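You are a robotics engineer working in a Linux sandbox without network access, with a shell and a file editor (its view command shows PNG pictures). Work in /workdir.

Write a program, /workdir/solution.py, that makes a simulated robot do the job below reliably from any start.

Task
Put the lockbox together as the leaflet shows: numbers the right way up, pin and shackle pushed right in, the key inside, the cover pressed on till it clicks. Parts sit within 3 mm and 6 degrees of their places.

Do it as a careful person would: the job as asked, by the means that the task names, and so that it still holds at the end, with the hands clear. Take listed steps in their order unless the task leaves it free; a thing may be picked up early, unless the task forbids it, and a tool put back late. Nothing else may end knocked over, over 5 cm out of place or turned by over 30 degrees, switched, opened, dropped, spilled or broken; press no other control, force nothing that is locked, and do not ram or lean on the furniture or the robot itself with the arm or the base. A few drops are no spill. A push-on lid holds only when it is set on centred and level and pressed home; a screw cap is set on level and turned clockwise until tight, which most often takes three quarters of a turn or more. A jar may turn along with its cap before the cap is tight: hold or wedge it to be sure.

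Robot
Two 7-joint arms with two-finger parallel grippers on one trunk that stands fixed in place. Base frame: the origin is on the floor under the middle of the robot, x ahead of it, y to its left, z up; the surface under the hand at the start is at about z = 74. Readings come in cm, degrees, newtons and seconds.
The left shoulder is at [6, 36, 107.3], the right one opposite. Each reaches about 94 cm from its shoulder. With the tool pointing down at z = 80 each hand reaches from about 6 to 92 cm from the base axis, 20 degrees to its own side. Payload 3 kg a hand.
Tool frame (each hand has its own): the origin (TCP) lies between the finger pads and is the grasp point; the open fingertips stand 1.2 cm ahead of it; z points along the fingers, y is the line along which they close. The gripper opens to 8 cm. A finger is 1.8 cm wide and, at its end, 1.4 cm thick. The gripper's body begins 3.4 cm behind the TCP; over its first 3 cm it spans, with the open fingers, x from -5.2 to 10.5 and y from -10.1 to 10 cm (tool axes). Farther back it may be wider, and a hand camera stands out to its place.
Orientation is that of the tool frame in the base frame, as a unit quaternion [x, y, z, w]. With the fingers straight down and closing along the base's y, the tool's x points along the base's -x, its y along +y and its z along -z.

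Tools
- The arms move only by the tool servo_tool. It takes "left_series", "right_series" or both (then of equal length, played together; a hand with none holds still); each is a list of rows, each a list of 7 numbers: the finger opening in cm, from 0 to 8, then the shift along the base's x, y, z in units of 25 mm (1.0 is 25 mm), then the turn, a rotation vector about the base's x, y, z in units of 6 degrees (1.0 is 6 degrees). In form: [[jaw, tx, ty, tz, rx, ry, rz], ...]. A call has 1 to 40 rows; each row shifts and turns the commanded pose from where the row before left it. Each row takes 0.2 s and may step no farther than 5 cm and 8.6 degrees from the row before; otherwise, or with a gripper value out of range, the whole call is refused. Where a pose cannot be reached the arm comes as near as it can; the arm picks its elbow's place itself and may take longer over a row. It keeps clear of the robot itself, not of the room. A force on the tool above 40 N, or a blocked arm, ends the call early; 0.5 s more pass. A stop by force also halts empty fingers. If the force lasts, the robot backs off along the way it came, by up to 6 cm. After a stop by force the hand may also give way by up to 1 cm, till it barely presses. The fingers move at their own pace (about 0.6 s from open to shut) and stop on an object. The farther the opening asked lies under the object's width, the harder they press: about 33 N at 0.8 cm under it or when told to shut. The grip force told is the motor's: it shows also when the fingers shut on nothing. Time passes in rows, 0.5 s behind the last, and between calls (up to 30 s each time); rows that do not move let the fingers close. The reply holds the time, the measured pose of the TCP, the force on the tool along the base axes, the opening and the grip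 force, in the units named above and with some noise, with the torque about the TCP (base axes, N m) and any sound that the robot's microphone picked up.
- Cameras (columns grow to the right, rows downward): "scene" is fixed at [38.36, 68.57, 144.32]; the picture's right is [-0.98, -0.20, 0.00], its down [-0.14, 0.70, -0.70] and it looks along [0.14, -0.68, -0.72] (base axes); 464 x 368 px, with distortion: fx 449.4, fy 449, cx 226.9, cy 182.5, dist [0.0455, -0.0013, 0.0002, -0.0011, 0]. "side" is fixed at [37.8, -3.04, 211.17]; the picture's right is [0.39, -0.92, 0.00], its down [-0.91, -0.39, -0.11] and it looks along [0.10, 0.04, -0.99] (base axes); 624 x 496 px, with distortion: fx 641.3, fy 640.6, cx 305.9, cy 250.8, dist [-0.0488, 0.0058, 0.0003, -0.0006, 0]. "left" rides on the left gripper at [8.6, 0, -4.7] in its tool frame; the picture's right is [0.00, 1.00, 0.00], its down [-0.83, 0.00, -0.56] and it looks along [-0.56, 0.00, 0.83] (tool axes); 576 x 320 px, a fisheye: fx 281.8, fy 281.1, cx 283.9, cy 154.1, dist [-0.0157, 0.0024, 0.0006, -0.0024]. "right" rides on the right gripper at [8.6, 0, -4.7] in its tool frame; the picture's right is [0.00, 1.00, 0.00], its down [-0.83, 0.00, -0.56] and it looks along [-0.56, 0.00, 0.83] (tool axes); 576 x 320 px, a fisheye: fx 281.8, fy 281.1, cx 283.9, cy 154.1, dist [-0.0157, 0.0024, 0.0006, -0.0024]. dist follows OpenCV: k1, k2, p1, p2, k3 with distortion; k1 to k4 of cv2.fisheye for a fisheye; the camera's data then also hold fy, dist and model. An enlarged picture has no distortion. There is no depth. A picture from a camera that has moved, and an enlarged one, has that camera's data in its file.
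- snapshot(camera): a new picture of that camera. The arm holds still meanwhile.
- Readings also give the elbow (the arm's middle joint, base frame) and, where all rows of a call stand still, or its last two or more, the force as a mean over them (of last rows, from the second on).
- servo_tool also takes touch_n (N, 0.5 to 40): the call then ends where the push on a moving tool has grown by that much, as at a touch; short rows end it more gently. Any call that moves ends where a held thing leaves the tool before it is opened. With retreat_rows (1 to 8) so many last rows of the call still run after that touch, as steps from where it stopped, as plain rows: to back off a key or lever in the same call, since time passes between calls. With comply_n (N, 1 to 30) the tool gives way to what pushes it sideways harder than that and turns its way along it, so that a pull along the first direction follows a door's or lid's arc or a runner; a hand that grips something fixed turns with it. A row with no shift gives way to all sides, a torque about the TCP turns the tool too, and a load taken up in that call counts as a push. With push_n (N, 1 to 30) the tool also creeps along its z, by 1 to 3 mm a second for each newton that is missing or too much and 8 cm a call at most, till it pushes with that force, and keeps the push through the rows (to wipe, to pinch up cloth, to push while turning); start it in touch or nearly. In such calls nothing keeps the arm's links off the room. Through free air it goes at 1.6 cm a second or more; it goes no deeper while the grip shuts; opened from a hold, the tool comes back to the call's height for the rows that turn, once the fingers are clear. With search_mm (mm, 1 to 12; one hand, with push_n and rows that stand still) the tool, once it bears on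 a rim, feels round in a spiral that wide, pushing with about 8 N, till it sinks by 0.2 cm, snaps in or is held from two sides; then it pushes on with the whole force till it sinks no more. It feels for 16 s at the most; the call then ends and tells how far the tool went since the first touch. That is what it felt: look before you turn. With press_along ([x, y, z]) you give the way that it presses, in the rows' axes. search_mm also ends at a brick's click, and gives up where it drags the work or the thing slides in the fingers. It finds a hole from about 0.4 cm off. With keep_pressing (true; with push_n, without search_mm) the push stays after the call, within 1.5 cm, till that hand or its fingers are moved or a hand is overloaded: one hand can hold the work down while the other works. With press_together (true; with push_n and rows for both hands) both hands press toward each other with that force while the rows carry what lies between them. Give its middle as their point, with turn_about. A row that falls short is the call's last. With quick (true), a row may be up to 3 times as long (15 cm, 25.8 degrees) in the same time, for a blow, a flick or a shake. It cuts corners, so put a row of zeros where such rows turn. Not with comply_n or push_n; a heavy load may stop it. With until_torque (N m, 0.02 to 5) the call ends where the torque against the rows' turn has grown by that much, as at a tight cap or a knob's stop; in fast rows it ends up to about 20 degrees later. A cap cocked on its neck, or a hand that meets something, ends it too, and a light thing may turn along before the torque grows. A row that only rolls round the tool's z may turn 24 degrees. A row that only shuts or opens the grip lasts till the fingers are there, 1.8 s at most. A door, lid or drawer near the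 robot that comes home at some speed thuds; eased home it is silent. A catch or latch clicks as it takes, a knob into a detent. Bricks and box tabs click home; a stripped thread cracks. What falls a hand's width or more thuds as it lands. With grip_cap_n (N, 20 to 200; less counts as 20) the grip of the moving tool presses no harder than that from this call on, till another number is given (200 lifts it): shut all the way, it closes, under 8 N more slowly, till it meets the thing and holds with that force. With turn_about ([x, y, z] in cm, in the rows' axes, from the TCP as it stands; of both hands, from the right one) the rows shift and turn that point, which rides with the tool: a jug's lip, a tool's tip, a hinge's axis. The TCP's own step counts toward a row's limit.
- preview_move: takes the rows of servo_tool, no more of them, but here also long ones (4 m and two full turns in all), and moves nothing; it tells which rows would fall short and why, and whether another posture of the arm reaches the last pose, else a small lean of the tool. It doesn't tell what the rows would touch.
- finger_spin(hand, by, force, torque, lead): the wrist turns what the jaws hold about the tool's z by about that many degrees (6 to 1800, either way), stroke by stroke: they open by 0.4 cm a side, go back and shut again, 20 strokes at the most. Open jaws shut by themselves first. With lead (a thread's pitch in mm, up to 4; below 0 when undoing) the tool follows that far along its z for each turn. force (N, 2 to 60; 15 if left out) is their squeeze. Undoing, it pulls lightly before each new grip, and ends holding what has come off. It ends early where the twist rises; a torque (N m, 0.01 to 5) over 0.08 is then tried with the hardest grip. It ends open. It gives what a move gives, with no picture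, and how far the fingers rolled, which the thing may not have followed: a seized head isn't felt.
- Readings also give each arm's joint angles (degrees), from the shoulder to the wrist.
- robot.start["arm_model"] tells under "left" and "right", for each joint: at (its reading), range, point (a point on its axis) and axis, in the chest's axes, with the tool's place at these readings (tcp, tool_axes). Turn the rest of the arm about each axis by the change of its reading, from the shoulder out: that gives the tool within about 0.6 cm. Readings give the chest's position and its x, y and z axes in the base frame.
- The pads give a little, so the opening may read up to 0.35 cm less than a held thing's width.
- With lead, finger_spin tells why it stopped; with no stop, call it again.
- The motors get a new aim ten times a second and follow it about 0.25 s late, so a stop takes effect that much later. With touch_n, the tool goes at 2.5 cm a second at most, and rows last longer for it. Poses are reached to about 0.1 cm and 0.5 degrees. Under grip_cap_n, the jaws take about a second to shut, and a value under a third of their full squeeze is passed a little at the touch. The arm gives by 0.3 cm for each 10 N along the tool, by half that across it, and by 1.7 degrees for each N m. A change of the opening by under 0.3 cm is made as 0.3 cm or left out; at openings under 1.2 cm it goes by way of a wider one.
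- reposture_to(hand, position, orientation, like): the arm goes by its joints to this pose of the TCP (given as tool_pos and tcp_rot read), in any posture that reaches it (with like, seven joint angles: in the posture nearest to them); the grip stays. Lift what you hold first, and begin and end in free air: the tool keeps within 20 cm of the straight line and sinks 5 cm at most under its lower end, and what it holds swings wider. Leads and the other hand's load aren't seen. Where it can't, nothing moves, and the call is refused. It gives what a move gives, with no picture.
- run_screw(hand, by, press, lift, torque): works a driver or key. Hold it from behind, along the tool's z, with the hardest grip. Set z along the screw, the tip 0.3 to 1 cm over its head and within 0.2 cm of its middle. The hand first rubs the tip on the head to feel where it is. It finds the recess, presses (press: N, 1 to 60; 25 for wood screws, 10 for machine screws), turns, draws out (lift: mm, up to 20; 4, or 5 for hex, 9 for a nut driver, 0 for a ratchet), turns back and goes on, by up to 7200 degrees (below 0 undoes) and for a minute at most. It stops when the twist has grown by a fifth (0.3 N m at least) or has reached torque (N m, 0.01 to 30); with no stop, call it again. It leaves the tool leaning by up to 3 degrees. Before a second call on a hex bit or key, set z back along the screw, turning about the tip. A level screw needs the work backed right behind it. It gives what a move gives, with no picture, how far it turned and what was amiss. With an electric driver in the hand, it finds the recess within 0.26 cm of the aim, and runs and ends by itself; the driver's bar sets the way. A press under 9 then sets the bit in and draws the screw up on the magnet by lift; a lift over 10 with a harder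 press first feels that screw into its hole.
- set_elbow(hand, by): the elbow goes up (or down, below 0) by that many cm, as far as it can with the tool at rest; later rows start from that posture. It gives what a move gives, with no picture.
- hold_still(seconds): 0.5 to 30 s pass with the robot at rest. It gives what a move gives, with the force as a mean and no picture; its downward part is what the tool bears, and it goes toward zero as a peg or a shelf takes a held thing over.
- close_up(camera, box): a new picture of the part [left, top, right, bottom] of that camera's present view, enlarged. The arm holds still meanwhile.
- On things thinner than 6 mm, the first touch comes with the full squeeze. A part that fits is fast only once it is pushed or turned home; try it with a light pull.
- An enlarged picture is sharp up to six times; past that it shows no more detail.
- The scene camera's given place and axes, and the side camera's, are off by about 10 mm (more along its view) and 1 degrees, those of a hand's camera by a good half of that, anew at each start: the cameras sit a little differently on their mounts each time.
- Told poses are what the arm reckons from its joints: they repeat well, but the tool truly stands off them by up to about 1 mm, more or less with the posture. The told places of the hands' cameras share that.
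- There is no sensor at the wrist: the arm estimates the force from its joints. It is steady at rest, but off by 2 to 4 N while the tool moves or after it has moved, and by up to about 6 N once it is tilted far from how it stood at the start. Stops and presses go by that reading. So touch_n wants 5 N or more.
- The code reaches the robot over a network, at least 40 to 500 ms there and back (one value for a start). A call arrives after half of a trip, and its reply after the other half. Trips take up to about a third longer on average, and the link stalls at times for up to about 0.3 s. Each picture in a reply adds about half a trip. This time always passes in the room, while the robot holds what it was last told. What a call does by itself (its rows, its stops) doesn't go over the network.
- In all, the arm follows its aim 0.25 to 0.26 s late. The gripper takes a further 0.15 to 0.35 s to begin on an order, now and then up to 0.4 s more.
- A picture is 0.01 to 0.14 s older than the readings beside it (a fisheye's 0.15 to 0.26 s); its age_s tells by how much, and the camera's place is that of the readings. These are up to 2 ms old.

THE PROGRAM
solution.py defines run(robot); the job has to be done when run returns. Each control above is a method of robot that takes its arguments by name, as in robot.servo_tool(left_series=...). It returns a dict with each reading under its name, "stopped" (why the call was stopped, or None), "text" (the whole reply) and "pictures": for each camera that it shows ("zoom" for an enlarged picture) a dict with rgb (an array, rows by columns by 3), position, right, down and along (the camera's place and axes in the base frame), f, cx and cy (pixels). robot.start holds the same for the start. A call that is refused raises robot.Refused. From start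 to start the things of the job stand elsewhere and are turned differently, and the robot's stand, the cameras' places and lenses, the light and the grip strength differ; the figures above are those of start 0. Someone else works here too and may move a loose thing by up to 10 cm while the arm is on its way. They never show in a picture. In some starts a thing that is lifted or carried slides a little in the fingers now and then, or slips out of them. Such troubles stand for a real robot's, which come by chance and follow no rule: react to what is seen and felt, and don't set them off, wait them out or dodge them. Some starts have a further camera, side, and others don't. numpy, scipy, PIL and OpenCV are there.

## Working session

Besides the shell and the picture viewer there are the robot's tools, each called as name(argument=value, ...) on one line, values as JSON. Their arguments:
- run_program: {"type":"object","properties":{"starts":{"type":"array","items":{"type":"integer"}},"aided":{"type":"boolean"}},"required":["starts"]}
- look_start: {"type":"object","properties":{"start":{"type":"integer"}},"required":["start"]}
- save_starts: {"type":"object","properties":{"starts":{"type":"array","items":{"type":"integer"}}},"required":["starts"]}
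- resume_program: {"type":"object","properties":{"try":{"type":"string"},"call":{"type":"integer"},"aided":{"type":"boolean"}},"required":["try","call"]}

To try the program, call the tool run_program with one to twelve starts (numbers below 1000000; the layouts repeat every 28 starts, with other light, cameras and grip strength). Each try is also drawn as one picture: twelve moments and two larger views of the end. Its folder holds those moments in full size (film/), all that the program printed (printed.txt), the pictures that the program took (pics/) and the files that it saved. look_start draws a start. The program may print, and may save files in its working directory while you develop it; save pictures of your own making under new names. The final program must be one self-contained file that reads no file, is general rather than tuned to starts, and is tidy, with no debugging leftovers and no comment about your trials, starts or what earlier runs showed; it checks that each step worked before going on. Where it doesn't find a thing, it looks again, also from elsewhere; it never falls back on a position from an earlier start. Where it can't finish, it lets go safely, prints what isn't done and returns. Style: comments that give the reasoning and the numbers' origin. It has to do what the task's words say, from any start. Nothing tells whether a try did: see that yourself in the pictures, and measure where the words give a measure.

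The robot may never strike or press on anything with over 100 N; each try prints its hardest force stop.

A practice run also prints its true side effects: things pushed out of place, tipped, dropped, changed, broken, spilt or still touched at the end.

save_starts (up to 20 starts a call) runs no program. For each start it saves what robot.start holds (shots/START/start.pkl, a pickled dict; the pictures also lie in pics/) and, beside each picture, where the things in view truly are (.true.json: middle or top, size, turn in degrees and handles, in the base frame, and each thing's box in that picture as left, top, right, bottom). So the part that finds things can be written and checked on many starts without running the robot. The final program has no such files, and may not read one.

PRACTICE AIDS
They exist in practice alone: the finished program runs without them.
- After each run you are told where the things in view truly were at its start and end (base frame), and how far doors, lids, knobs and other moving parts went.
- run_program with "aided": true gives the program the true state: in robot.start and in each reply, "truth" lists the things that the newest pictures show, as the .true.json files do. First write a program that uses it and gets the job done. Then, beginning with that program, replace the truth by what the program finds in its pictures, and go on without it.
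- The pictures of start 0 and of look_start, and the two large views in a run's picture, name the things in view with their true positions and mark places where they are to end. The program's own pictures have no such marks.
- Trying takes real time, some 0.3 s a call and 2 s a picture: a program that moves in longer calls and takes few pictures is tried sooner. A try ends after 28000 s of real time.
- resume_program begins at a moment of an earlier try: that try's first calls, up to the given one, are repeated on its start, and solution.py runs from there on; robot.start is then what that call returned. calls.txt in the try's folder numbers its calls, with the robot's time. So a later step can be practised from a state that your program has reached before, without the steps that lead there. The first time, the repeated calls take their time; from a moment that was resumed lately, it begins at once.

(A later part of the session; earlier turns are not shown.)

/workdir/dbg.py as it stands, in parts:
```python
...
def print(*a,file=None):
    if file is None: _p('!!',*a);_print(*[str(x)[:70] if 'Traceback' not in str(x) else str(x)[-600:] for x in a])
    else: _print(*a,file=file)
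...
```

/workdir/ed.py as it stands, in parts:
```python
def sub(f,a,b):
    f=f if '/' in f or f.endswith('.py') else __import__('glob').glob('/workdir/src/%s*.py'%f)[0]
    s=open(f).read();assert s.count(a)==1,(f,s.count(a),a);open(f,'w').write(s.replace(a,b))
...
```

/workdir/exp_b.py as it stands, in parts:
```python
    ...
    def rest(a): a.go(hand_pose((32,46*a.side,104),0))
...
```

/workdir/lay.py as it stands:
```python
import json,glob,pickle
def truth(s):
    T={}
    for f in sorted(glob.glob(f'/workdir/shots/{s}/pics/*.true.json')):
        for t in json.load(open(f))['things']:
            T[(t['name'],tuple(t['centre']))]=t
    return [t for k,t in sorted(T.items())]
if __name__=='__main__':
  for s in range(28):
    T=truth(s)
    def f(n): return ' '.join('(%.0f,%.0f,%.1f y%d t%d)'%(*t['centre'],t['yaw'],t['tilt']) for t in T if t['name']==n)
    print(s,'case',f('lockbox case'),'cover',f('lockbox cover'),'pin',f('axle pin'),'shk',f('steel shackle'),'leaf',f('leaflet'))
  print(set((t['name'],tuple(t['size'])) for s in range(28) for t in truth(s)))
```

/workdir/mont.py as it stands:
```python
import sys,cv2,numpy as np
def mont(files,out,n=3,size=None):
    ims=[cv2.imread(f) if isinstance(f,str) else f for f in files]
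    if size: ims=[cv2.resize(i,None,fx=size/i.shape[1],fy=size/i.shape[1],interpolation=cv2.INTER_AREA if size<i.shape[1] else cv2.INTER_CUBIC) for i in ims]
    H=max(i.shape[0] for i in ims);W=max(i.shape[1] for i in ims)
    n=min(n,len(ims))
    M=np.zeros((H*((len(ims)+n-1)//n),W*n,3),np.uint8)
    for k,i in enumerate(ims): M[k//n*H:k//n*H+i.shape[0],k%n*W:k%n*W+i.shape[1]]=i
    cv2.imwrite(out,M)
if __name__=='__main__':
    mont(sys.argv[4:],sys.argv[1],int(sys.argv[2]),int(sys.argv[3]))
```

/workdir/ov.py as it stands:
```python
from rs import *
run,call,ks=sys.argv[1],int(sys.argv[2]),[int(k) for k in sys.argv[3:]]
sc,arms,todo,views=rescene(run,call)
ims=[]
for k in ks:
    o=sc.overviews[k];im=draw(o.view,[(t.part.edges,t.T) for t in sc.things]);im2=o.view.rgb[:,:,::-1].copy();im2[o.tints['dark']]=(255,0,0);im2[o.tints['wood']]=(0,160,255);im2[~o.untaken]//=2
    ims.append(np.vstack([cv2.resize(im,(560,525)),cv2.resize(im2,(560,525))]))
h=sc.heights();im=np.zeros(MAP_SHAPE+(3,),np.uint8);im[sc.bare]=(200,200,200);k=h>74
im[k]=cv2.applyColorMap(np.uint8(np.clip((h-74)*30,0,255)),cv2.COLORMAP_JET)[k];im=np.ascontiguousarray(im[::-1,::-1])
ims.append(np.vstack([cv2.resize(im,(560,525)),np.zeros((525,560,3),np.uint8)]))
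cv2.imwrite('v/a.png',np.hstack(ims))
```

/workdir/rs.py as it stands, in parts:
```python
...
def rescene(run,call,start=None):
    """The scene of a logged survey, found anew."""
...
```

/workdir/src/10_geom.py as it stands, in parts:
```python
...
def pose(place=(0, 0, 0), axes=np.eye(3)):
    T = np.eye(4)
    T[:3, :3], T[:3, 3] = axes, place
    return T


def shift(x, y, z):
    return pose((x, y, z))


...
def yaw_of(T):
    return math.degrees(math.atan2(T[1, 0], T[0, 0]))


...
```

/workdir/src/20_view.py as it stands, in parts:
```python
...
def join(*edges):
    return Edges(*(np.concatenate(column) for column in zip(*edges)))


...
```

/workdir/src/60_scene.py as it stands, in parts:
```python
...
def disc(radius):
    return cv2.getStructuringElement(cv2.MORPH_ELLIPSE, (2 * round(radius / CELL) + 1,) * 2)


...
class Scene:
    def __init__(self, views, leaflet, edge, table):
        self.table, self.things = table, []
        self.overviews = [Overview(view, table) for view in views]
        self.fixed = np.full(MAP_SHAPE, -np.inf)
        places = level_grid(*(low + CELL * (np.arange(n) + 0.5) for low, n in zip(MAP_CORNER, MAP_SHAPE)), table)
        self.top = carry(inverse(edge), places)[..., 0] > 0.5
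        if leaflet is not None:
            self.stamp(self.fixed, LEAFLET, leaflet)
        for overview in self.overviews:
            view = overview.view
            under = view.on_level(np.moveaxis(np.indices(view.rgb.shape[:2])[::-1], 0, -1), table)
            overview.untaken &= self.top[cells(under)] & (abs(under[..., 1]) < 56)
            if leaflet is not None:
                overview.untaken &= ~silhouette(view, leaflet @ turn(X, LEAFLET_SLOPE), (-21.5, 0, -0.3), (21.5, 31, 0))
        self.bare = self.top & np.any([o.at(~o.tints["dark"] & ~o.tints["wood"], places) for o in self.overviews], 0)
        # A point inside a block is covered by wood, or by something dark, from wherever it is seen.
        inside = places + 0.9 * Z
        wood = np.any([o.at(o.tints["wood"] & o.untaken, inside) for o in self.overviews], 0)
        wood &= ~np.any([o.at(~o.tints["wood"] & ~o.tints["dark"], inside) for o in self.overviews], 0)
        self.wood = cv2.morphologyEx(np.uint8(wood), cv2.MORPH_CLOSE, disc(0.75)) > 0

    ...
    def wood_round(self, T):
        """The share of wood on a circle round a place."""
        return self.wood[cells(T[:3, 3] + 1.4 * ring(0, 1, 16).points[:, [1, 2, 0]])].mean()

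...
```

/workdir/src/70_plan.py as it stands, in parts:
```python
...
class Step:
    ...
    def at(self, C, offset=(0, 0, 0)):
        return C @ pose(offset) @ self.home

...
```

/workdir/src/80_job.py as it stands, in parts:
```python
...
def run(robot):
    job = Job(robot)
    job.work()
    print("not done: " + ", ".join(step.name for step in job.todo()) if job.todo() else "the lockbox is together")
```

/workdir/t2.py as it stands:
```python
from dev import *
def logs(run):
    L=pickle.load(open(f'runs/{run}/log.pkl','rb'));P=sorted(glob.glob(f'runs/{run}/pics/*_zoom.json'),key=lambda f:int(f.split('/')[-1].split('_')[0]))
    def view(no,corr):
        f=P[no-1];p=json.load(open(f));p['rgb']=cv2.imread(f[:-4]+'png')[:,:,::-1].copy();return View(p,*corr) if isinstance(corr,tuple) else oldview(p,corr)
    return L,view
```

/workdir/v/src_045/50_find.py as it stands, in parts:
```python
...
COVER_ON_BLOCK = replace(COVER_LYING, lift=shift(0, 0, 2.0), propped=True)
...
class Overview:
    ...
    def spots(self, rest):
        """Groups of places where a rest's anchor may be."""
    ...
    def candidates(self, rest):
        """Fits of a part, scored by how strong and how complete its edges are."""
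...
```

```bash
cd /workdir && cat dev.py | head -40; ls runs | tail -40; python3 -c "
from lay import *
for t in truth(4): print(t)
"
```

```text
import glob,pickle,sys,cv2,numpy as np
np.set_printoptions(suppress=True,linewidth=200,precision=3)
for _f in sorted(glob.glob('/workdir/src/[0-8]*.py')): exec(compile(open(_f).read(),_f,'exec'))
from mont import mont
MOUNT = shift(8.58, 0, -4.765) @ turn(Y, -34.2) @ turn(Z, 90)
def oldview(p,corr=np.eye(4)):
    u,_,vt=np.linalg.svd(np.array([p['right'],p['down'],p['along']]).T);told=pose(p['position'],u@vt)
    v=View(p,told@inverse(MOUNT),MOUNT@corr);v.told=told;return v
from lay import truth
def draw(view,items,gain=1.0,screens=()):
    im=np.clip(view.rgb[:,:,::-1].astype(float)*gain,0,255).astype(np.uint8).copy()
    for k,(model,T) in enumerate(items):
        for q in trace(model,T,view,screens).pixels:
            if abs(q).max()<5000: cv2.circle(im,tuple(np.round(q*16).astype(int)),10,[(0,0,255),(0,255,0),(255,255,0),(255,0,255)][k%4],-1,cv2.LINE_AA,4)
    return im
def load(run):
    log,things=pickle.load(open(f'/workdir/runs/{run}/log.pkl','rb'))
    out=[]
    for n,p,w,h in log:
        p=dict(p);p['rgb']=cv2.imdecode(p['rgb'],1);out.append((n,p,w,h))
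    return out,things
from scipy.optimize import least_squares
def tru(t,z=None):
    c=np.array(t['centre'],float)
    if z is not None:c[2]=z
    return pose(c)@turn(Z,t['yaw'])
def dimfit(make,d0,groups,spread,channel='grey',reaches=(8,5,3,3),dw=None,verbose=True,screens=()):
    """make(d,k)->model for view k ; groups: list of [T,views]; refines d and T"""
    d=np.array(d0,float);dw=np.ones(len(d))*2 if dw is None else np.array(dw,float);spread=np.array(spread,float)
    T0=[g[0] for g in groups]
    for r in reaches:
        n=len(d);H=np.diag(dw**2)*1.0;b=-H@(d-d0);parts=[];allm=[]
        for gi,g in enumerate(groups):
            T,views=g[:2];J=[];M=[];W=[]
            for v in views:
                t=trace(make(d,v),T,v,());o,sl,ins=find_edges(v,channel,t,r);ok=ins&(sl>.012)
                cols=[]
                for k in range(n+6):
                    e=np.zeros(n+6);e[k]=1e-4
                    ed=make(d+e[:n],v)(carry(inverse(T),v.eye))
040_start5
040_start6
041_start0
041_start1
041_start2
041_start3
041_start6
042_start11
042_start12
042_start14
042_start15
042_start16
042_start17
042_start18
042_start19
042_start20
042_start21
042_start22
042_start23
043_start43
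043_start44
043_start46
043_start47
043_start48
043_start50
045_start46
046_start51
046_start52
046_start53
046_start54
046_start55
046_start56
047_start0
047_start51
048_start57
048_start58
048_start59
048_start60
048_start61
048_start80
{'name': 'axle pin', 'centre': [52.9, -16.3, 75.5], 'size': [9.1, 1.3, 1.3], 'yaw': -82.0, 'tilt': 0, 'foot_top_z': [74.8, 76.1], 'box': [330, 222, 372, 242]}
{'name': 'cover rest block', 'centre': [67.7, 26.8, 75.2], 'size': [9.2, 12.0, 2.4], 'yaw': -96.0, 'tilt': 0, 'foot_top_z': [74.0, 76.5], 'box': [98, 193, 148, 257]}
{'name': 'door key', 'centre': [45.3, 14.4, 74.5], 'size': [5.6, 2.6, 1.0], 'yaw': -152.0, 'tilt': 0, 'foot_top_z': [74.0, 75.0], 'box': [196, 301, 220, 325]}
{'name': 'leaflet', 'centre': [89.1, 2.1, 87.3], 'size': [42.0, 19.3, 26.5], 'yaw': -87.0, 'tilt': 0, 'foot_top_z': [74.0, 100.5], 'box': [131, -10, 324, 177]}
{'name': 'lockbox case', 'centre': [40.5, -6.0, 75.9], 'size': [7.8, 14.4, 3.8], 'yaw': 37.0, 'tilt': 0, 'foot_top_z': [74.0, 77.8], 'box': [280, 263, 359, 350]}
{'name': 'lockbox cover', 'centre': [63.2, 24.6, 76.5], 'size': [7.8, 14.4, 3.1], 'yaw': 8.0, 'tilt': 0, 'foot_top_z': [74.9, 78.0], 'box': [96, 210, 178, 273]}
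{'name': 'number wheel', 'centre': [43.6, -21.0, 75.5], 'size': [1.2, 3.1, 3.1], 'yaw': -7.0, 'tilt': 0, 'foot_top_z': [74.0, 77.1], 'box': [380, 264, 397, 275]}
{'name': 'number wheel', 'centre': [53.6, -27.7, 75.5], 'size': [1.2, 3.1, 3.1], 'yaw': 116.0, 'tilt': 0, 'foot_top_z': [74.0, 77.1], 'box': [396, 207, 411, 223]}
{'name': 'number wheel', 'centre': [64.5, 6.1, 75.5], 'size': [1.2, 3.1, 3.1], 'yaw': -132.0, 'tilt': 0, 'foot_top_z': [74.0, 77.1], 'box': [221, 204, 234, 220]}
{'name': 'shackle block', 'centre': [69.3, -8.3, 74.9], 'size': [7.2, 6.8, 1.8], 'yaw': -91.0, 'tilt': 0, 'foot_top_z': [74.0, 75.8], 'box': [268, 154, 310, 193]}
{'name': 'steel shackle', 'centre': [70.7, -8.3, 76.2], 'size': [5.7, 9.0, 1.0], 'yaw': -91.0, 'tilt': 0, 'foot_top_z': [75.7, 76.8], 'box': [272, 147, 305, 188]}
{'name': 'wheel holder', 'centre': [55.2, -11.8, 74.8], 'size': [14.0, 9.6, 1.6], 'yaw': -82.0, 'tilt': 0, 'foot_top_z': [74.0, 75.6], 'box': [284, 196, 368, 266]}
```

```bash
cd /workdir && cat src/30_parts.py
```

```text
# ---------------------------------------------------------------------------
# The parts' shapes (cm), measured in enlarged pictures. In the finished box all their frames
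# lie as the case's does: x toward the pin's head, y toward the shackle, z up.
# ---------------------------------------------------------------------------

@dataclass(frozen=True, eq=False)
class Part:
    name: str
    edges: object  # eye -> Edges, both in the part's frame
    channel: str  # the picture in which it is dark
    low: tuple  # two corners of the box round it
    high: tuple
    seen: float = 0.45  # least share of its edges that a close look has to find


AXLE = np.array([0.0, 0.2, -0.89])  # on the line of the pin; the case's origin is the middle of its top
CRADLES = (-1.8, 0.0, 1.8)
LEAFLET_SLOPE = 60.0
LEG = 2.21  # the shackle's legs and their holes lie this far from the middle


# The case's side walls, and the walls across it round key pocket, wheel compartment and slot.
WALLS = [*(((x0, -7.2, -3.8), (x1, 7.2, 0)) for x0, x1 in ((-3.9, -3.29), (3.29, 3.9))),
         *(((-3.9, y0, -3.8), (3.9, y1, 0)) for y0, y1 in ((-7.2, -6.7), (-3.51, -3.0), (3.4, 3.93), (5.2, 7.2)))]


def case_edges(eye):
    """The outline (without the feet), and the rims of key pocket, wheel compartment and slot."""
    return join(box_outline((-3.9, -7.2, -3.63), (3.9, 7.2, 0), eye), opening(-3.2, 3.2, -6.7, -3.51, 0),
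                opening(-3.29, 3.29, -3.0, 3.4, 0), opening(-3.29, 3.29, 3.93, 5.2, 0))


def wheel_edges(eye):
    """The white band's borders, and the black faces' outlines."""
    near = np.sign(eye[0])
    found = []
    for side in (1, -1):
        border = ring(side * 0.49, 1.595, 60)
        # Seen at a flat angle, the band hides the far black face and meets the background itself.
        black = (side == near) | (facing(border, eye) > 0.5)
        found.append(select(border._replace(inward=black[:, None] * side * X), facing(border, eye) > 0.2))
    front, back = ring(near * 0.595, 1.545, 60), ring(-near * 0.595, 1.545, 60)
    axial = abs(unit(eye)[0])
    if axial > 0.1:
        found.append(select(front, facing(front, eye) < (0.25 if axial > 0.6 else -0.15)))
    return join(*found, select(back, facing(back, eye) > 0.5))


def pin_edges(eye):
    found = [rod_outline(np.linspace(-4.0, 2.3, 25)[:, None] * X, X, 0.233, eye),
             rod_outline(np.linspace(3.2, 4.35, 8)[:, None] * X, X, 0.62, eye),
             Edges(np.tile(-4.48 * X, (3, 1)), np.tile(unit(np.cross(X, eye)), (3, 1)), np.tile(X, (3, 1)))]
    for x, side in ((3.07, -1), (4.54, 1)):
        rim = ring(x, 0.62, 32)
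        outline = facing(rim, eye) * np.sign(side * (x - eye[0])) > 0.2
        found.append(select(rim._replace(inward=rim.inward * 0 - side * X), outline))
    return join(*found)


def bent_rod(radius, eye, dark=1.0):
    """The shackle's bow, and its legs down to their necks."""
    angle = np.radians(np.linspace(10, 170, 24))[:, None]
    out = np.cos(angle) * X + np.sin(angle) * Y
    legs = [rod_outline(x * X + np.linspace(-3.4, 1.4, 20)[:, None] * Y, Y, radius, eye, dark) for x in (LEG, -LEG)]
    return join(rod_outline(1.54 * Y + LEG * out, np.cross(Z, out), radius, eye, dark), *legs)


def shackle_edges(eye):
    """The rod, with the neck and the knob at each of its ends."""
    found = [bent_rod(0.39, eye)]
    for x in (LEG, -LEG):
        found.append(rod_outline(x * X + np.linspace(-4.1, -3.87, 3)[:, None] * Y, Y, 0.25, eye))
        knob = np.array([x, -4.36, 0])
        sight = unit(eye - knob)
        ahead = unit(sight * sight[1] - Y)
        angle = np.radians(np.linspace(-90, 90, 13))[:, None]
        out = np.cos(angle) * ahead + np.sin(angle) * np.cross(ahead, sight)
        found.append(Edges(knob + 0.39 * out, np.cross(sight, out), -out))
    return join(*found)


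def gleam_edges(eye, half_width=0.17):
    """The bright line along the top of the shackle, and the bright spots on its knobs."""
    spot = placed(turn(Y, 90), ring(0, half_width, 10))
    knobs = [placed(shift(x, -4.36, 0), spot._replace(inward=-spot.inward)) for x in (LEG, -LEG)]
    return placed(shift(0, 0, 0.1), join(bent_rod(half_width, eye, -1.0), *knobs))


def lying_shackle_edges(eye):
    """Steel mirrors what it lies on and has its shadow beside it: either side of its outline may be the darker."""
    outline = shackle_edges(eye)
    return join(outline._replace(inward=0 * outline.inward), gleam_edges(eye, 0.25))


def leg_edges(eye):
    outline = shackle_edges(eye)
    return select(outline, outline.points[:, 1] < 1.6)


def bow_edges(eye):
    outline = shackle_edges(eye)
    return select(outline, outline.points[:, 1] > 0.5)


def key_edges(eye):
    """The red head, a square with round corners and 0.86 cm high under its bevels, and the blade."""
    found = []
    for quarter in range(4):
        side = join(line((1.26, -0.65, 0), (1.26, 0.65, 0), -X, 0.15),
                    placed(shift(0.65, 0.65, 0) @ turn(Y, -90), select(ring(0, 0.61, 16), slice(13, 16))))
        found.append(placed(shift(-1.56, 0, 0) @ turn(Z, 90 * quarter), side))
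    head = join(*found)
    head = select(head, (head.points[:, 0] < -0.4) | (abs(head.points[:, 1]) > 0.5))
    head = head._replace(points=head.points - 0.43 * np.sign(facing(head, eye))[:, None] * Z)
    return join(head, line((0.3, -0.45, 0), (2.3, -0.45, 0), Y, 0.12), line((0.3, 0.35, 0), (2.3, 0.35, 0), -Y))


def letter_edges(eye):
    """The straight strokes of the word KEYS on the cover."""
    return join(*(line((*a, 0.35), (*b, 0.35), inward, 0.11) for a, b, inward in (
        ((-2.14, -5.82), (-2.14, -4.65), -X), ((-0.96, -5.82), (-0.96, -4.65), -X),
        ((-0.96, -5.82), (-0.04, -5.82), -Y), ((-0.96, -4.65), (-0.04, -4.65), Y),
        ((0.44, -5.82), (0.44, -5.35), -X), ((0.75, -5.82), (0.75, -5.35), X))))


def cover_edges(eye):
    """The plate, its letters and its three windows."""
    top = 0.35
    found = [box_outline((-3.89, -7.2, 0), (3.89, 7.2, top), eye), letter_edges(eye)]
    for x in CRADLES:
        # Of a window's wall that the eye sees, it is the lower edge that stands out.
        for side in (1, -1):
            wall = x + side * 0.76
            z = top * (side * (eye[0] - wall) > 0)
            found.append(line((wall, -1.34, z), (wall, 1.73, z), side * X))
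        z = top * (eye[1] > 1.73)
        found.append(line((x - 0.76, 1.73, z), (x + 0.76, 1.73, z), Y))
    return join(*found)


def leaflet_edges(eye):
    """The leaflet's lower edge and its three darkest drawings; the origin is under the middle of that edge."""
    found = [line((-21, 0.5, 0), (21, 0.5, 0), -Y, 1.5)]
    for drawing in (((-19.5, 18.6), (-12.1, 16.4), (-10.6, 19.1), (-10.6, 20.6), (-17.3, 22.6), (-19.6, 20)),
                    ((0.6, 6.5), (6.5, 4.9), (7.9, 7.3), (7.8, 9), (2.6, 10.3), (0.6, 8.4)),
                    ((10.5, 5.6), (16.9, 5.6), (16.9, 9.1), (10.5, 9.1))):
        outline = np.c_[drawing, np.zeros(len(drawing))]
        found += [line(a, b, np.cross(Z, b - a), 0.8) for a, b in zip(outline, np.roll(outline, -1, 0))]
    return placed(turn(X, LEAFLET_SLOPE), join(*found))


CASE = Part("case", case_edges, "slate", (-3.9, -7.2, -3.8), (3.9, 7.2, 0))
WHEEL = Part("wheel", wheel_edges, "grey", (-0.6, -1.55, -1.55), (0.6, 1.55, 1.55))
PIN = Part("pin", pin_edges, "brass", (-4.55, -0.65, -0.65), (4.55, 0.65, 0.65))
SHACKLE = Part("shackle", shackle_edges, "grey", (-2.65, -4.75, -0.4), (2.65, 4.15, 0.4))
KEY = Part("key", key_edges, "warm", (-2.8, -1.3, -0.5), (2.8, 1.3, 0.5))
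COVER = Part("cover", cover_edges, "slate", (-3.9, -7.2, -1.5), (3.9, 7.2, 1.55))
LEAFLET = Part("leaflet", leaflet_edges, "grey", (-21, 0, 0), (21, 19.5, 26.5))


# Steel has little colour of its own. It shows by its gleam, by the shade round it, or against wood.
GLEAM, SHADE = replace(SHACKLE, edges=gleam_edges), replace(SHACKLE, edges=functools.partial(bent_rod, 0.58))
STEEL = replace(SHACKLE, channel="steel")


def corners(T, low, high, margin=0.0):
    ends = np.array([np.subtract(low, margin), np.add(high, margin)])
    return carry(T, [ends[index, range(3)] for index in np.ndindex(2, 2, 2)])


def pad_edges(width):
    """The black finger pads' edges on the camera's side, in the tool's frame."""
    found = []
    for side in (1, -1):
        def corner(x, y, z):
            return x, side * (width / 2 + y), z
        found += [line(corner(0.93, 0.2, 0.957), corner(0.93, 0.935, 0.957), -Z, 0.06),
                  line(corner(0.93, 0.935, 0.957), corner(0.93, 0.935, -0.595), -side * Y, 0.1),
                  line(corner(0.93, 0.805, -0.595), corner(-0.76, 0.805, -0.595), -side * Y, 0.1),
                  line(corner(-0.76, 0.805, -0.595), corner(-0.76, 0.2, -0.595), X, 0.06)]
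    return lambda eye: join(*found)


TIP = 1.24  # the fingertips touch things this far ahead of the TCP
# The hand's body, its camera, the box at its back and the wrist, in the tool's frame.
HAND_BOXES = (((-3.1, -10.1, -10), (3.1, 10.1, -3.4)), ((3, -1.6, -9), (10.6, 1.6, -4.4)),
              ((-5.3, -3, -8.2), (-3, 3, -4.6)), ((-4.6, -4.6, -22), (4.6, 4.6, -10)))


def finger_boxes(width):
    """Both fingers at an opening: 1.8 by 1.45 cm at the end, and thicker toward the hand."""
    return [((-half, min(ys), back), (half, max(ys), front))
            for half, thick, back, front in ((0.9, 1.45, -0.6, TIP), (1.0, 2.0, -1.8, -0.6), (1.1, 2.7, -3.4, -1.8))
            for ys in (np.array([width / 2, width / 2 + thick]) * side for side in (1, -1))]


def skin(boxes, spacing):
    """Points all over the faces of some boxes."""
    points = []
    for low, high in boxes:
        axes = [np.linspace(a, b, 2 + int((b - a) / spacing)) for a, b in zip(low, high)]
        for k in range(3):
            faces = axes[:k] + [axes[k][[0, -1]]] + axes[k + 1:]
            points.append(np.stack(np.meshgrid(*faces), -1).reshape(-1, 3))
    return np.concatenate(points)


HAND_POINTS = skin(HAND_BOXES, 1.4)


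@functools.cache
def finger_points(width):
    return skin(finger_boxes(width), 0.6)
```

```bash
cd /workdir && cat > reg.py <<'EOF'
"""First surveys of logged runs against the layouts' truth."""
from rs import *
import io,contextlib,multiprocessing as mp
NAMES={'case':'lockbox case','cover':'lockbox cover','key':'door key','pin':'axle pin','shackle':'steel shackle','wheel':'number wheel'}
RN={v:k for k,v in globals().items() if isinstance(v,Rest)}
def one(run):
    L,_=logs(run);call=[e for e in L if e['kind']=='survey'][0]['call']
    with contextlib.redirect_stdout(io.StringIO()): sc,arms,todo,views=rescene(run,call)
    T=truth(int(run.split('start')[1])%28);out=[]
    for short,name in NAMES.items():
        for t in [t for t in T if t['name']==name]:
            c=np.array(t['centre']);th=min([x for x in sc.things if x.part.name==short],key=lambda x:np.linalg.norm(x.T[:2,3]-c[:2]),default=None)
            if th is None: out.append(short+' MISSING');continue
            d=np.linalg.norm(th.T[:2,3]-c[:2]);a=abs((yaw_of(th.T)-t['yaw']+180)%360-180)
            if short=='wheel': a=min(a,180-a)*(not th.flat)
            high=c[2]>75.2
            if d>.8 or a>10 or (short in('pin','shackle') and high!=th.rest.propped): out.append('%s off %.1f %d %s'%(short,d,a,RN.get(th.rest)))
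            if short in('pin','shackle'): out.append('(%s %s %.2f)'%(short[0],'up' if high else 'down',sc.wood_round(pose(c))))
    return run+' '+' '.join(out)
if __name__=='__main__':
    runs=sys.argv[1:] or [r.split('/')[1] for r in sorted(glob.glob('runs/04[2-9]_*/log.pkl')+glob.glob('runs/05*/log.pkl')) if '045' not in r]
    with mp.Pool(2) as p:
        for s in p.imap(one,runs): print(s,flush=True)
EOF
time OMP_NUM_THREADS=1 python3 reg.py 2>&1 | tail -40
```

```text
042_start11 (p down 0.00) (s up 1.00)
042_start12 (p down 0.00) (s up 1.00)
042_start14 (p down 0.00) (s up 1.00)
042_start17 (p down 0.00) (s up 1.00)
042_start21 (p up 1.00) (s up 1.00)
043_start43 (p down 0.00) (s up 1.00)
043_start44 (p down 0.00) (s up 1.00)
043_start46 (p down 0.00) (s up 1.00)
043_start47 (p down 0.00) (s up 1.00)
043_start48 (p down 0.00) (s up 1.00)
043_start50 (p down 0.00) (s up 1.00)
046_start51 (p down 0.00) (s up 1.00)
046_start52 cover MISSING (p down 0.00) (s up 1.00)
046_start53 (p up 1.00) (s up 1.00)
046_start54 (p down 0.00) (s up 1.00)
046_start55 (p down 0.00) (s up 1.00)
046_start56 (p up 1.00) (s up 1.00)
048_start57 key MISSING (p down 0.00) (s up 0.56)
048_start58 (p down 0.00) (s up 0.81)
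048_start59 (p down 0.00) shackle off 2.0 0 SHACKLE_LYING (s up 0.56)
048_start60 (p up 1.00) shackle off 0.9 0 SHACKLE_LYING (s up 0.50)
048_start61 (p down 0.00) (s up 1.00)
048_start80 (p down 0.00) (s up 0.88)
real	3m3.070s
user	5m49.018s
sys	0m1.055s
```

```bash
cd /workdir && grep -m3 SURVEY runs/048_start57/dbg.txt; python3 -c "
from lay import *
for t in truth(57%28): print(t['name'],t['centre'],t['yaw'])
"; c=$(grep -m1 SURVEY runs/048_start57/dbg.txt | sed 's/\[\([0-9]*\)\].*/\1/'); OMP_NUM_THREADS=1 python3 ov.py 048_start57 $c 0 1 4
```

```text
[77] 104s SURVEY case(69.4 14.2 98) cover(52.2 30.1 22) pin(40.5 -11.7 48) shackle(76.9 -5.0 -76) wheel(62.7 4.3 28) wheel(68.0 2.7 12) wheel(71.2 -17.5 60)
[137] 194s SURVEY case(62.7 15.0 98) cover(52.1 30.0 22) pin(40.5 -11.7 48) shackle(76.9 -5.0 -76) wheel(62.6 4.3 28) wheel(67.9 2.6 12) wheel(71.0 -17.4 57)
[443] 621s SURVEY case(44.2 -0.2 99) cover(52.0 30.0 22)
axle pin [40.6, -11.6, 74.5] 48.0
cover rest block [67.0, 29.0, 75.2] -90.0
door key [55.1, 24.1, 74.5] -18.0
lockbox case [69.4, 14.2, 75.9] 99.0
lockbox cover [52.2, 30.1, 75.6] 22.0
number wheel [62.6, 4.3, 75.5] -151.0
number wheel [68.0, 2.6, 75.5] -168.0
number wheel [71.3, -17.5, 75.5] 58.0
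shackle block [75.5, -5.3, 74.9] -77.0
steel shackle [76.7, -5.0, 76.2] -77.0
wheel holder [61.0, -15.0, 74.8] -90.0
case(69.4 14.2 98) cover(52.2 30.1 22) pin(40.5 -11.7 48) shackle(76.9 -5.0 -76) wheel(62.7 4.3 28) wheel(68.0 2.7 12) wheel(71.2 -17.5 60)
```

View /workdir/v/a.png

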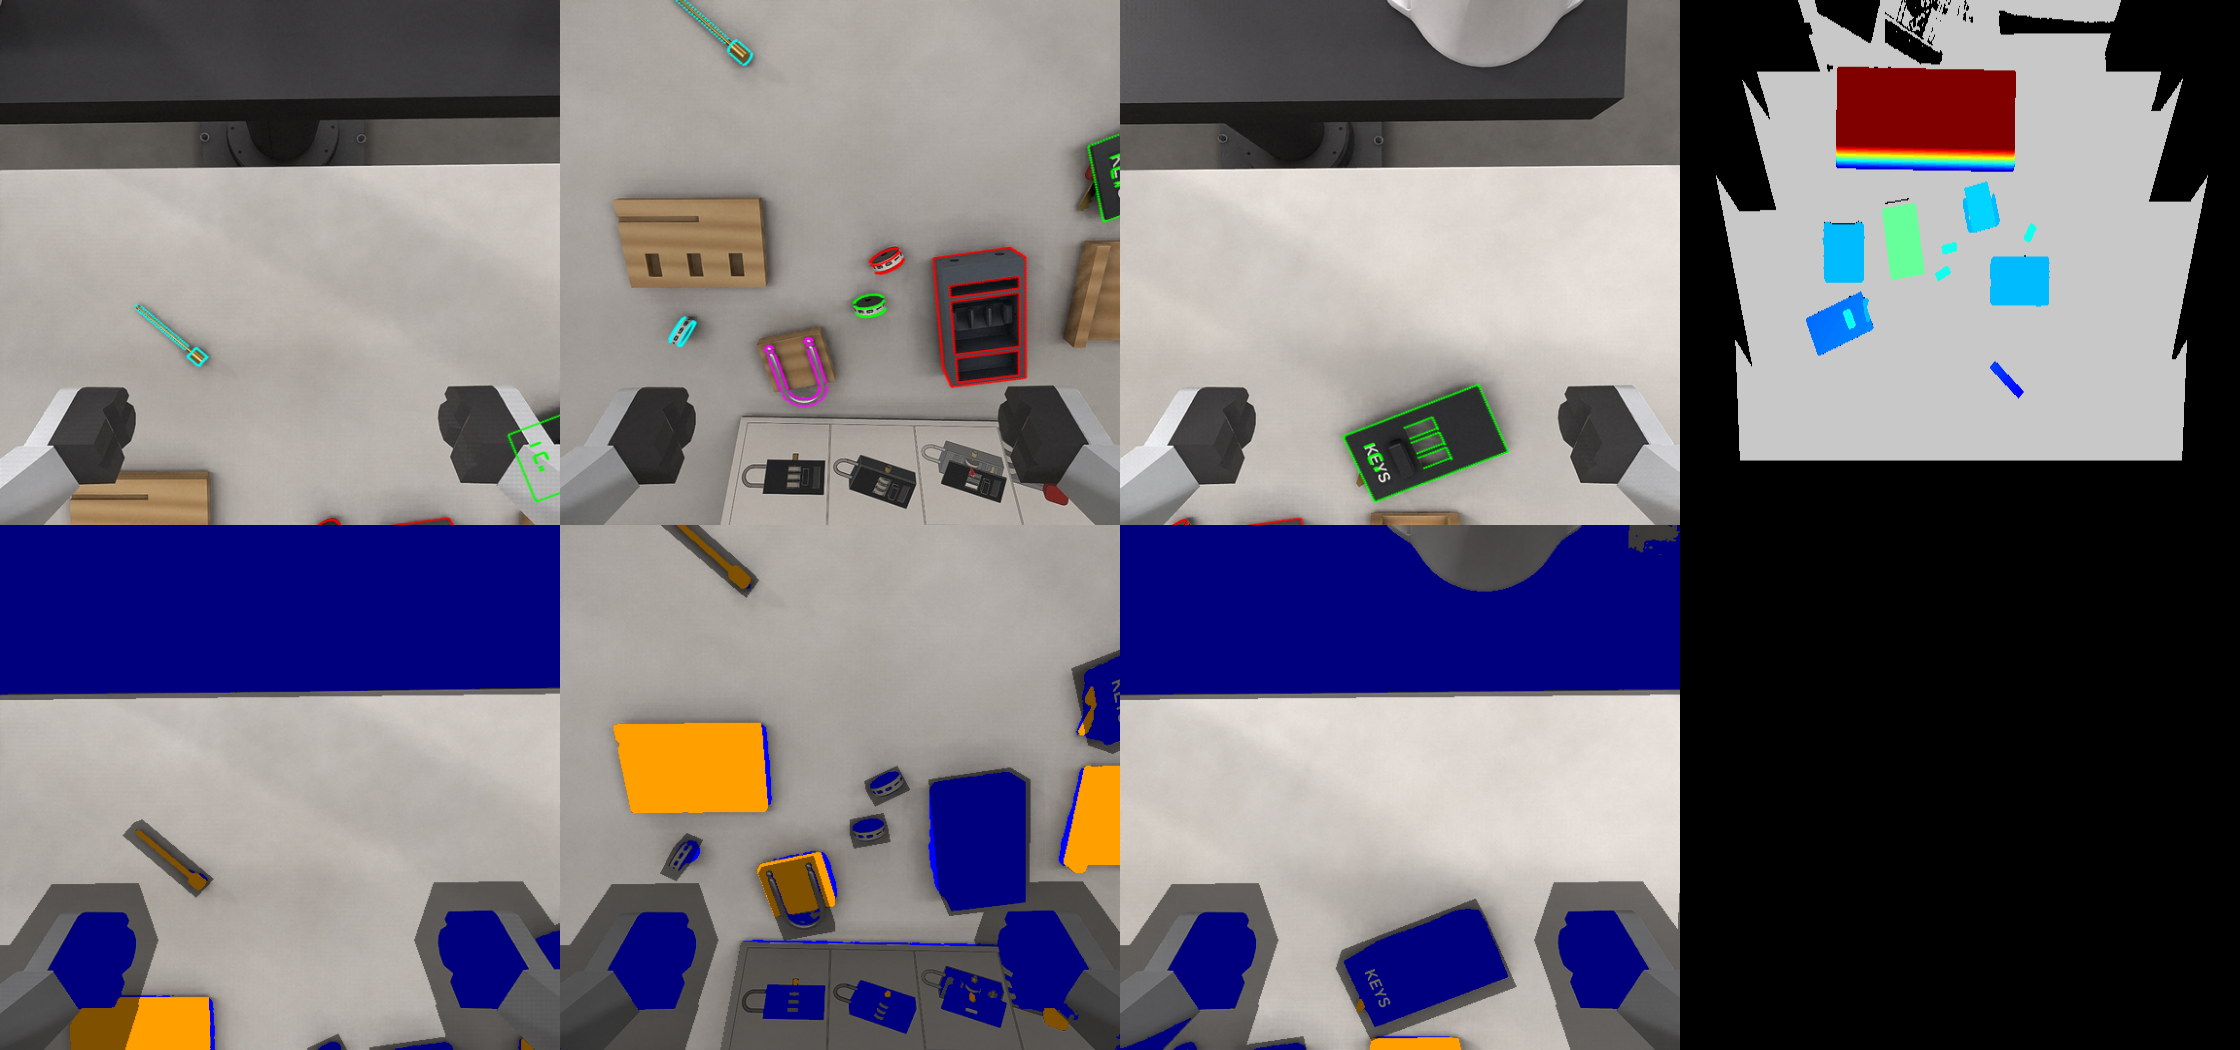

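```bash
cd /workdir && cat ed.py && python3 - <<'EOF'
from ed import *
sub('60','''        # A point inside a block is covered by wood, or by something dark, from wherever it is seen.
        inside = places + 0.9 * Z
        wood = np.any([o.at(o.tints["wood"] & o.untaken, inside) for o in self.overviews], 0)
        wood &= ~np.any([o.at(~o.tints["wood"] & ~o.tints["dark"], inside) for o in self.overviews], 0)
''','''        # From wherever it is seen, a point inside a block is covered by wood, something dark or the shackle's thin rod.
        inside = places + 0.9 * Z
        wood = np.any([o.at(o.tints["wood"] & o.untaken, inside) for o in self.overviews], 0)
        for o in self.overviews:
            wood &= ~ndimage.binary_opening(o.at(~o.tints["wood"] & ~o.tints["dark"], inside), disc(0.5))
''')
EOF
time OMP_NUM_THREADS=1 python3 reg.py 048_start57 048_start58 048_start59 048_start60 048_start61 048_start80 2>&1 | tail -40
```

```text
def sub(f,a,b):
    f=f if '/' in f or f.endswith('.py') else __import__('glob').glob('/workdir/src/%s*.py'%f)[0]
    s=open(f).read();assert s.count(a)==1,(f,s.count(a),a);open(f,'w').write(s.replace(a,b))
def span(f,a,b,new):
    f=f if '/' in f or f.endswith('.py') else __import__('glob').glob('/workdir/src/%s*.py'%f)[0]
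    s=open(f).read();assert s.count(a)==1,(f,s.count(a),a);i=s.index(a);j=len(s) if b is None else s.index(b,i);open(f,'w').write(s[:i]+new+s[j:])
048_start57 key MISSING (p down 0.00) (s up 1.00)
048_start58 (p down 0.00) (s up 1.00)
048_start59 (p down 0.00) (s up 1.00)
048_start60 (p up 1.00) (s up 1.00)
048_start61 (p down 0.00) (s up 1.00)
048_start80 (p down 0.00) (s up 1.00)
real	0m57.947s
user	1m45.522s
sys	0m0.666s
```

```bash
cd /workdir && cat > t70.py <<'EOF'
from rs import *
run,call=sys.argv[1],int(sys.argv[2])
SHOW=''
sc,arms,todo,views=rescene(run,call)
for t in truth(24):
    if 'cover' in t['name']: print(t)
sc=Scene(views,None,shift(0,0,74),sc.table)
ims=[]
for k,o in enumerate(sc.overviews):
    for P in o.spots(COVER_ON_BLOCK): print(k,'spot',len(P),P.mean(0))
    for T,s in o.candidates(COVER_ON_BLOCK): print(k,'cand %.2f'%s,T[:2,3],yaw_of(T))
EOF
grep -m1 SURVEY runs/046_start52/dbg.txt; OMP_NUM_THREADS=1 python3 t70.py 048_start80 389;  OMP_NUM_THREADS=1 python3 t70.py 046_start52 $(grep -m1 SURVEY runs/046_start52/dbg.txt | sed 's/\[\([0-9]*\)\].*/\1/')
```

```text
[64] 72s SURVEY case(54.9 1.9 129) key(77.0 -3.2 -49) pin(72.1 -40.0 165) shackle(79.5 -18.2 -116) wheel(74.6 8.6 4) wheel(78.8 -27.3 -6) wheel(47.9 -25.3 91)
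case(54.7 1.9 129) key(77.0 -3.1 -47) pin(72.1 -39.9 165) shackle(79.5 -18.1 -116) wheel(78.0 6.6 8)
{'name': 'cover rest block', 'centre': [75.6, 15.2, 75.2], 'size': [9.2, 12.0, 2.4], 'yaw': -78.0, 'tilt': 0, 'foot_top_z': [74.0, 76.5], 'box': [178, 196, 213, 255]}
{'name': 'lockbox cover', 'centre': [80.1, 20.2, 76.2], 'size': [7.8, 14.4, 3.1], 'yaw': -160.0, 'tilt': 25, 'foot_top_z': [72.8, 79.7], 'box': [138, 187, 184, 216]}
0 spot 1564 [14.478 -3.706 76.37 ]
0 spot 212 [55.22   2.058 76.37 ]
0 cand 0.07 [21.534  2.201] 179.29772077220548
0 cand 0.17 [54.353  1.188] -50.33151603900587
1 spot 181 [54.713  1.933 76.37 ]
1 spot 1 [ 82.2  -20.4   76.37]
1 spot 1 [ 83.4  -20.4   76.37]
1 cand 0.20 [54.755  1.86 ] -50.58068529209086
2 spot 103 [57.938  4.072 76.37 ]
2 spot 50 [79.368 20.736 76.37 ]
2 spot 102 [96.876 12.306 76.37 ]
2 cand 0.08 [55.963  2.457] -46.45512627217068
2 cand 0.09 [80.549 20.18 ] -159.77730249637258
2 cand 0.12 [98.126 10.769] 47.704676053354554
3 spot 230 [54.55  1.92 76.37]
3 spot 21 [77.571 23.2   76.37 ]
3 cand 0.26 [55.061  0.564] 132.56679356298272
3 cand 0.09 [78.676 23.374] 62.30361742520238
4 spot 1372 [15.109 19.063 76.37 ]
4 spot 1 [48.6   1.2  76.37]
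4 spot 1 [48.6   0.6  76.37]
4 spot 1 [48.6   0.6  76.37]
4 spot 1 [49.2   0.6  76.37]
4 spot 28 [51.514 -1.971 76.37 ]
4 cand 0.08 [21.552 21.37 ] -179.77703860318883
4 cand 0.13 [52.764 -1.982] -147.83535602342846
5 spot 994 [ 15.166 -22.083  76.37 ]
5 spot 2 [ 25.5  -51.6   76.37]
5 cand 0.11 [ 21.618 -21.93 ] -4.139197432442339
6 spot 1 [ 82.2  -15.    76.37]
7 spot 24 [57.275 -1.1   76.37 ]
8 spot 95 [ 24.518 -14.078  76.37 ]
8 spot 147 [55.743 -1.306 76.37 ]
8 cand 0.13 [ 24.756 -16.37 ] -179.69584412072498
8 cand 0.15 [54.956  0.112] 129.60633626907716
case(54.9 1.9 129) key(77.0 -3.2 -49) pin(72.1 -40.0 165) shackle(79.5 -18.2 -116) wheel(74.6 8.6 4) wheel(78.8 -27.3 -6) wheel(47.9 -25.3 91)
{'name': 'cover rest block', 'centre': [75.6, 15.2, 75.2], 'size': [9.2, 12.0, 2.4], 'yaw': -78.0, 'tilt': 0, 'foot_top_z': [74.0, 76.5], 'box': [178, 196, 213, 255]}
{'name': 'lockbox cover', 'centre': [80.1, 20.2, 76.2], 'size': [7.8, 14.4, 3.1], 'yaw': -160.0, 'tilt': 25, 'foot_top_z': [72.8, 79.7], 'box': [138, 187, 184, 216]}
0 spot 2026 [17.145 29.538 76.36 ]
0 spot 24 [49.5   1.55 76.36]
0 cand 0.08 [21.687 19.746] 1.5821355142942852
1 spot 141 [56.698  3.894 76.36 ]
1 spot 1 [75.6   9.   76.36]
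1 spot 21 [78.    23.314 76.36 ]
1 spot 6 [81.1  11.6  76.36]
1 spot 1 [82.2  10.8  76.36]
1 cand 0.10 [54.33   2.165] 119.57646071624876
1 cand 0.11 [75.549  9.155] 110.27549071552772
1 cand 0.07 [77.179 24.416] -137.18648802983694
1 cand 0.05 [80.    11.604] -18.17669452748619
1 cand 0.07 [82.216 10.837] -3.4470636479339793
2 spot 172 [54.966  1.87  76.36 ]
2 spot 1 [75.6  21.   76.36]
2 spot 1 [76.2  21.   76.36]
2 spot 12 [77.35 22.25 76.36]
2 spot 2 [81.9  15.6  76.36]
2 spot 1 [82.2  15.6  76.36]
2 cand 0.27 [55.13   1.432] -52.31874777375984
2 cand 0.09 [78.607 22.655] 105.18906605936759
3 spot 2086 [15.5    3.028 76.36 ]
3 spot 1 [ 47.4  -21.    76.36]
3 spot 1 [ 47.4  -21.6   76.36]
3 spot 1 [ 47.4  -21.6   76.36]
3 spot 13 [ 48.508 -22.985  76.36 ]
3 spot 226 [55.083  2.111 76.36 ]
3 cand 0.13 [22.138  0.798] -23.994385065497934
3 cand 0.16 [55.278  0.568] -50.623644408103914
4 spot 1435 [ 16.08  -17.431  76.36 ]
4 spot 39 [ 25.323 -50.6    76.36 ]
4 spot 1 [47.4  -3.6  76.36]
4 spot 28 [49.157 -1.264 76.36 ]
4 cand 0.06 [ 21.1   -21.635] -3.9518538961193856
5 spot 30 [53.34 -3.26 76.36]
```

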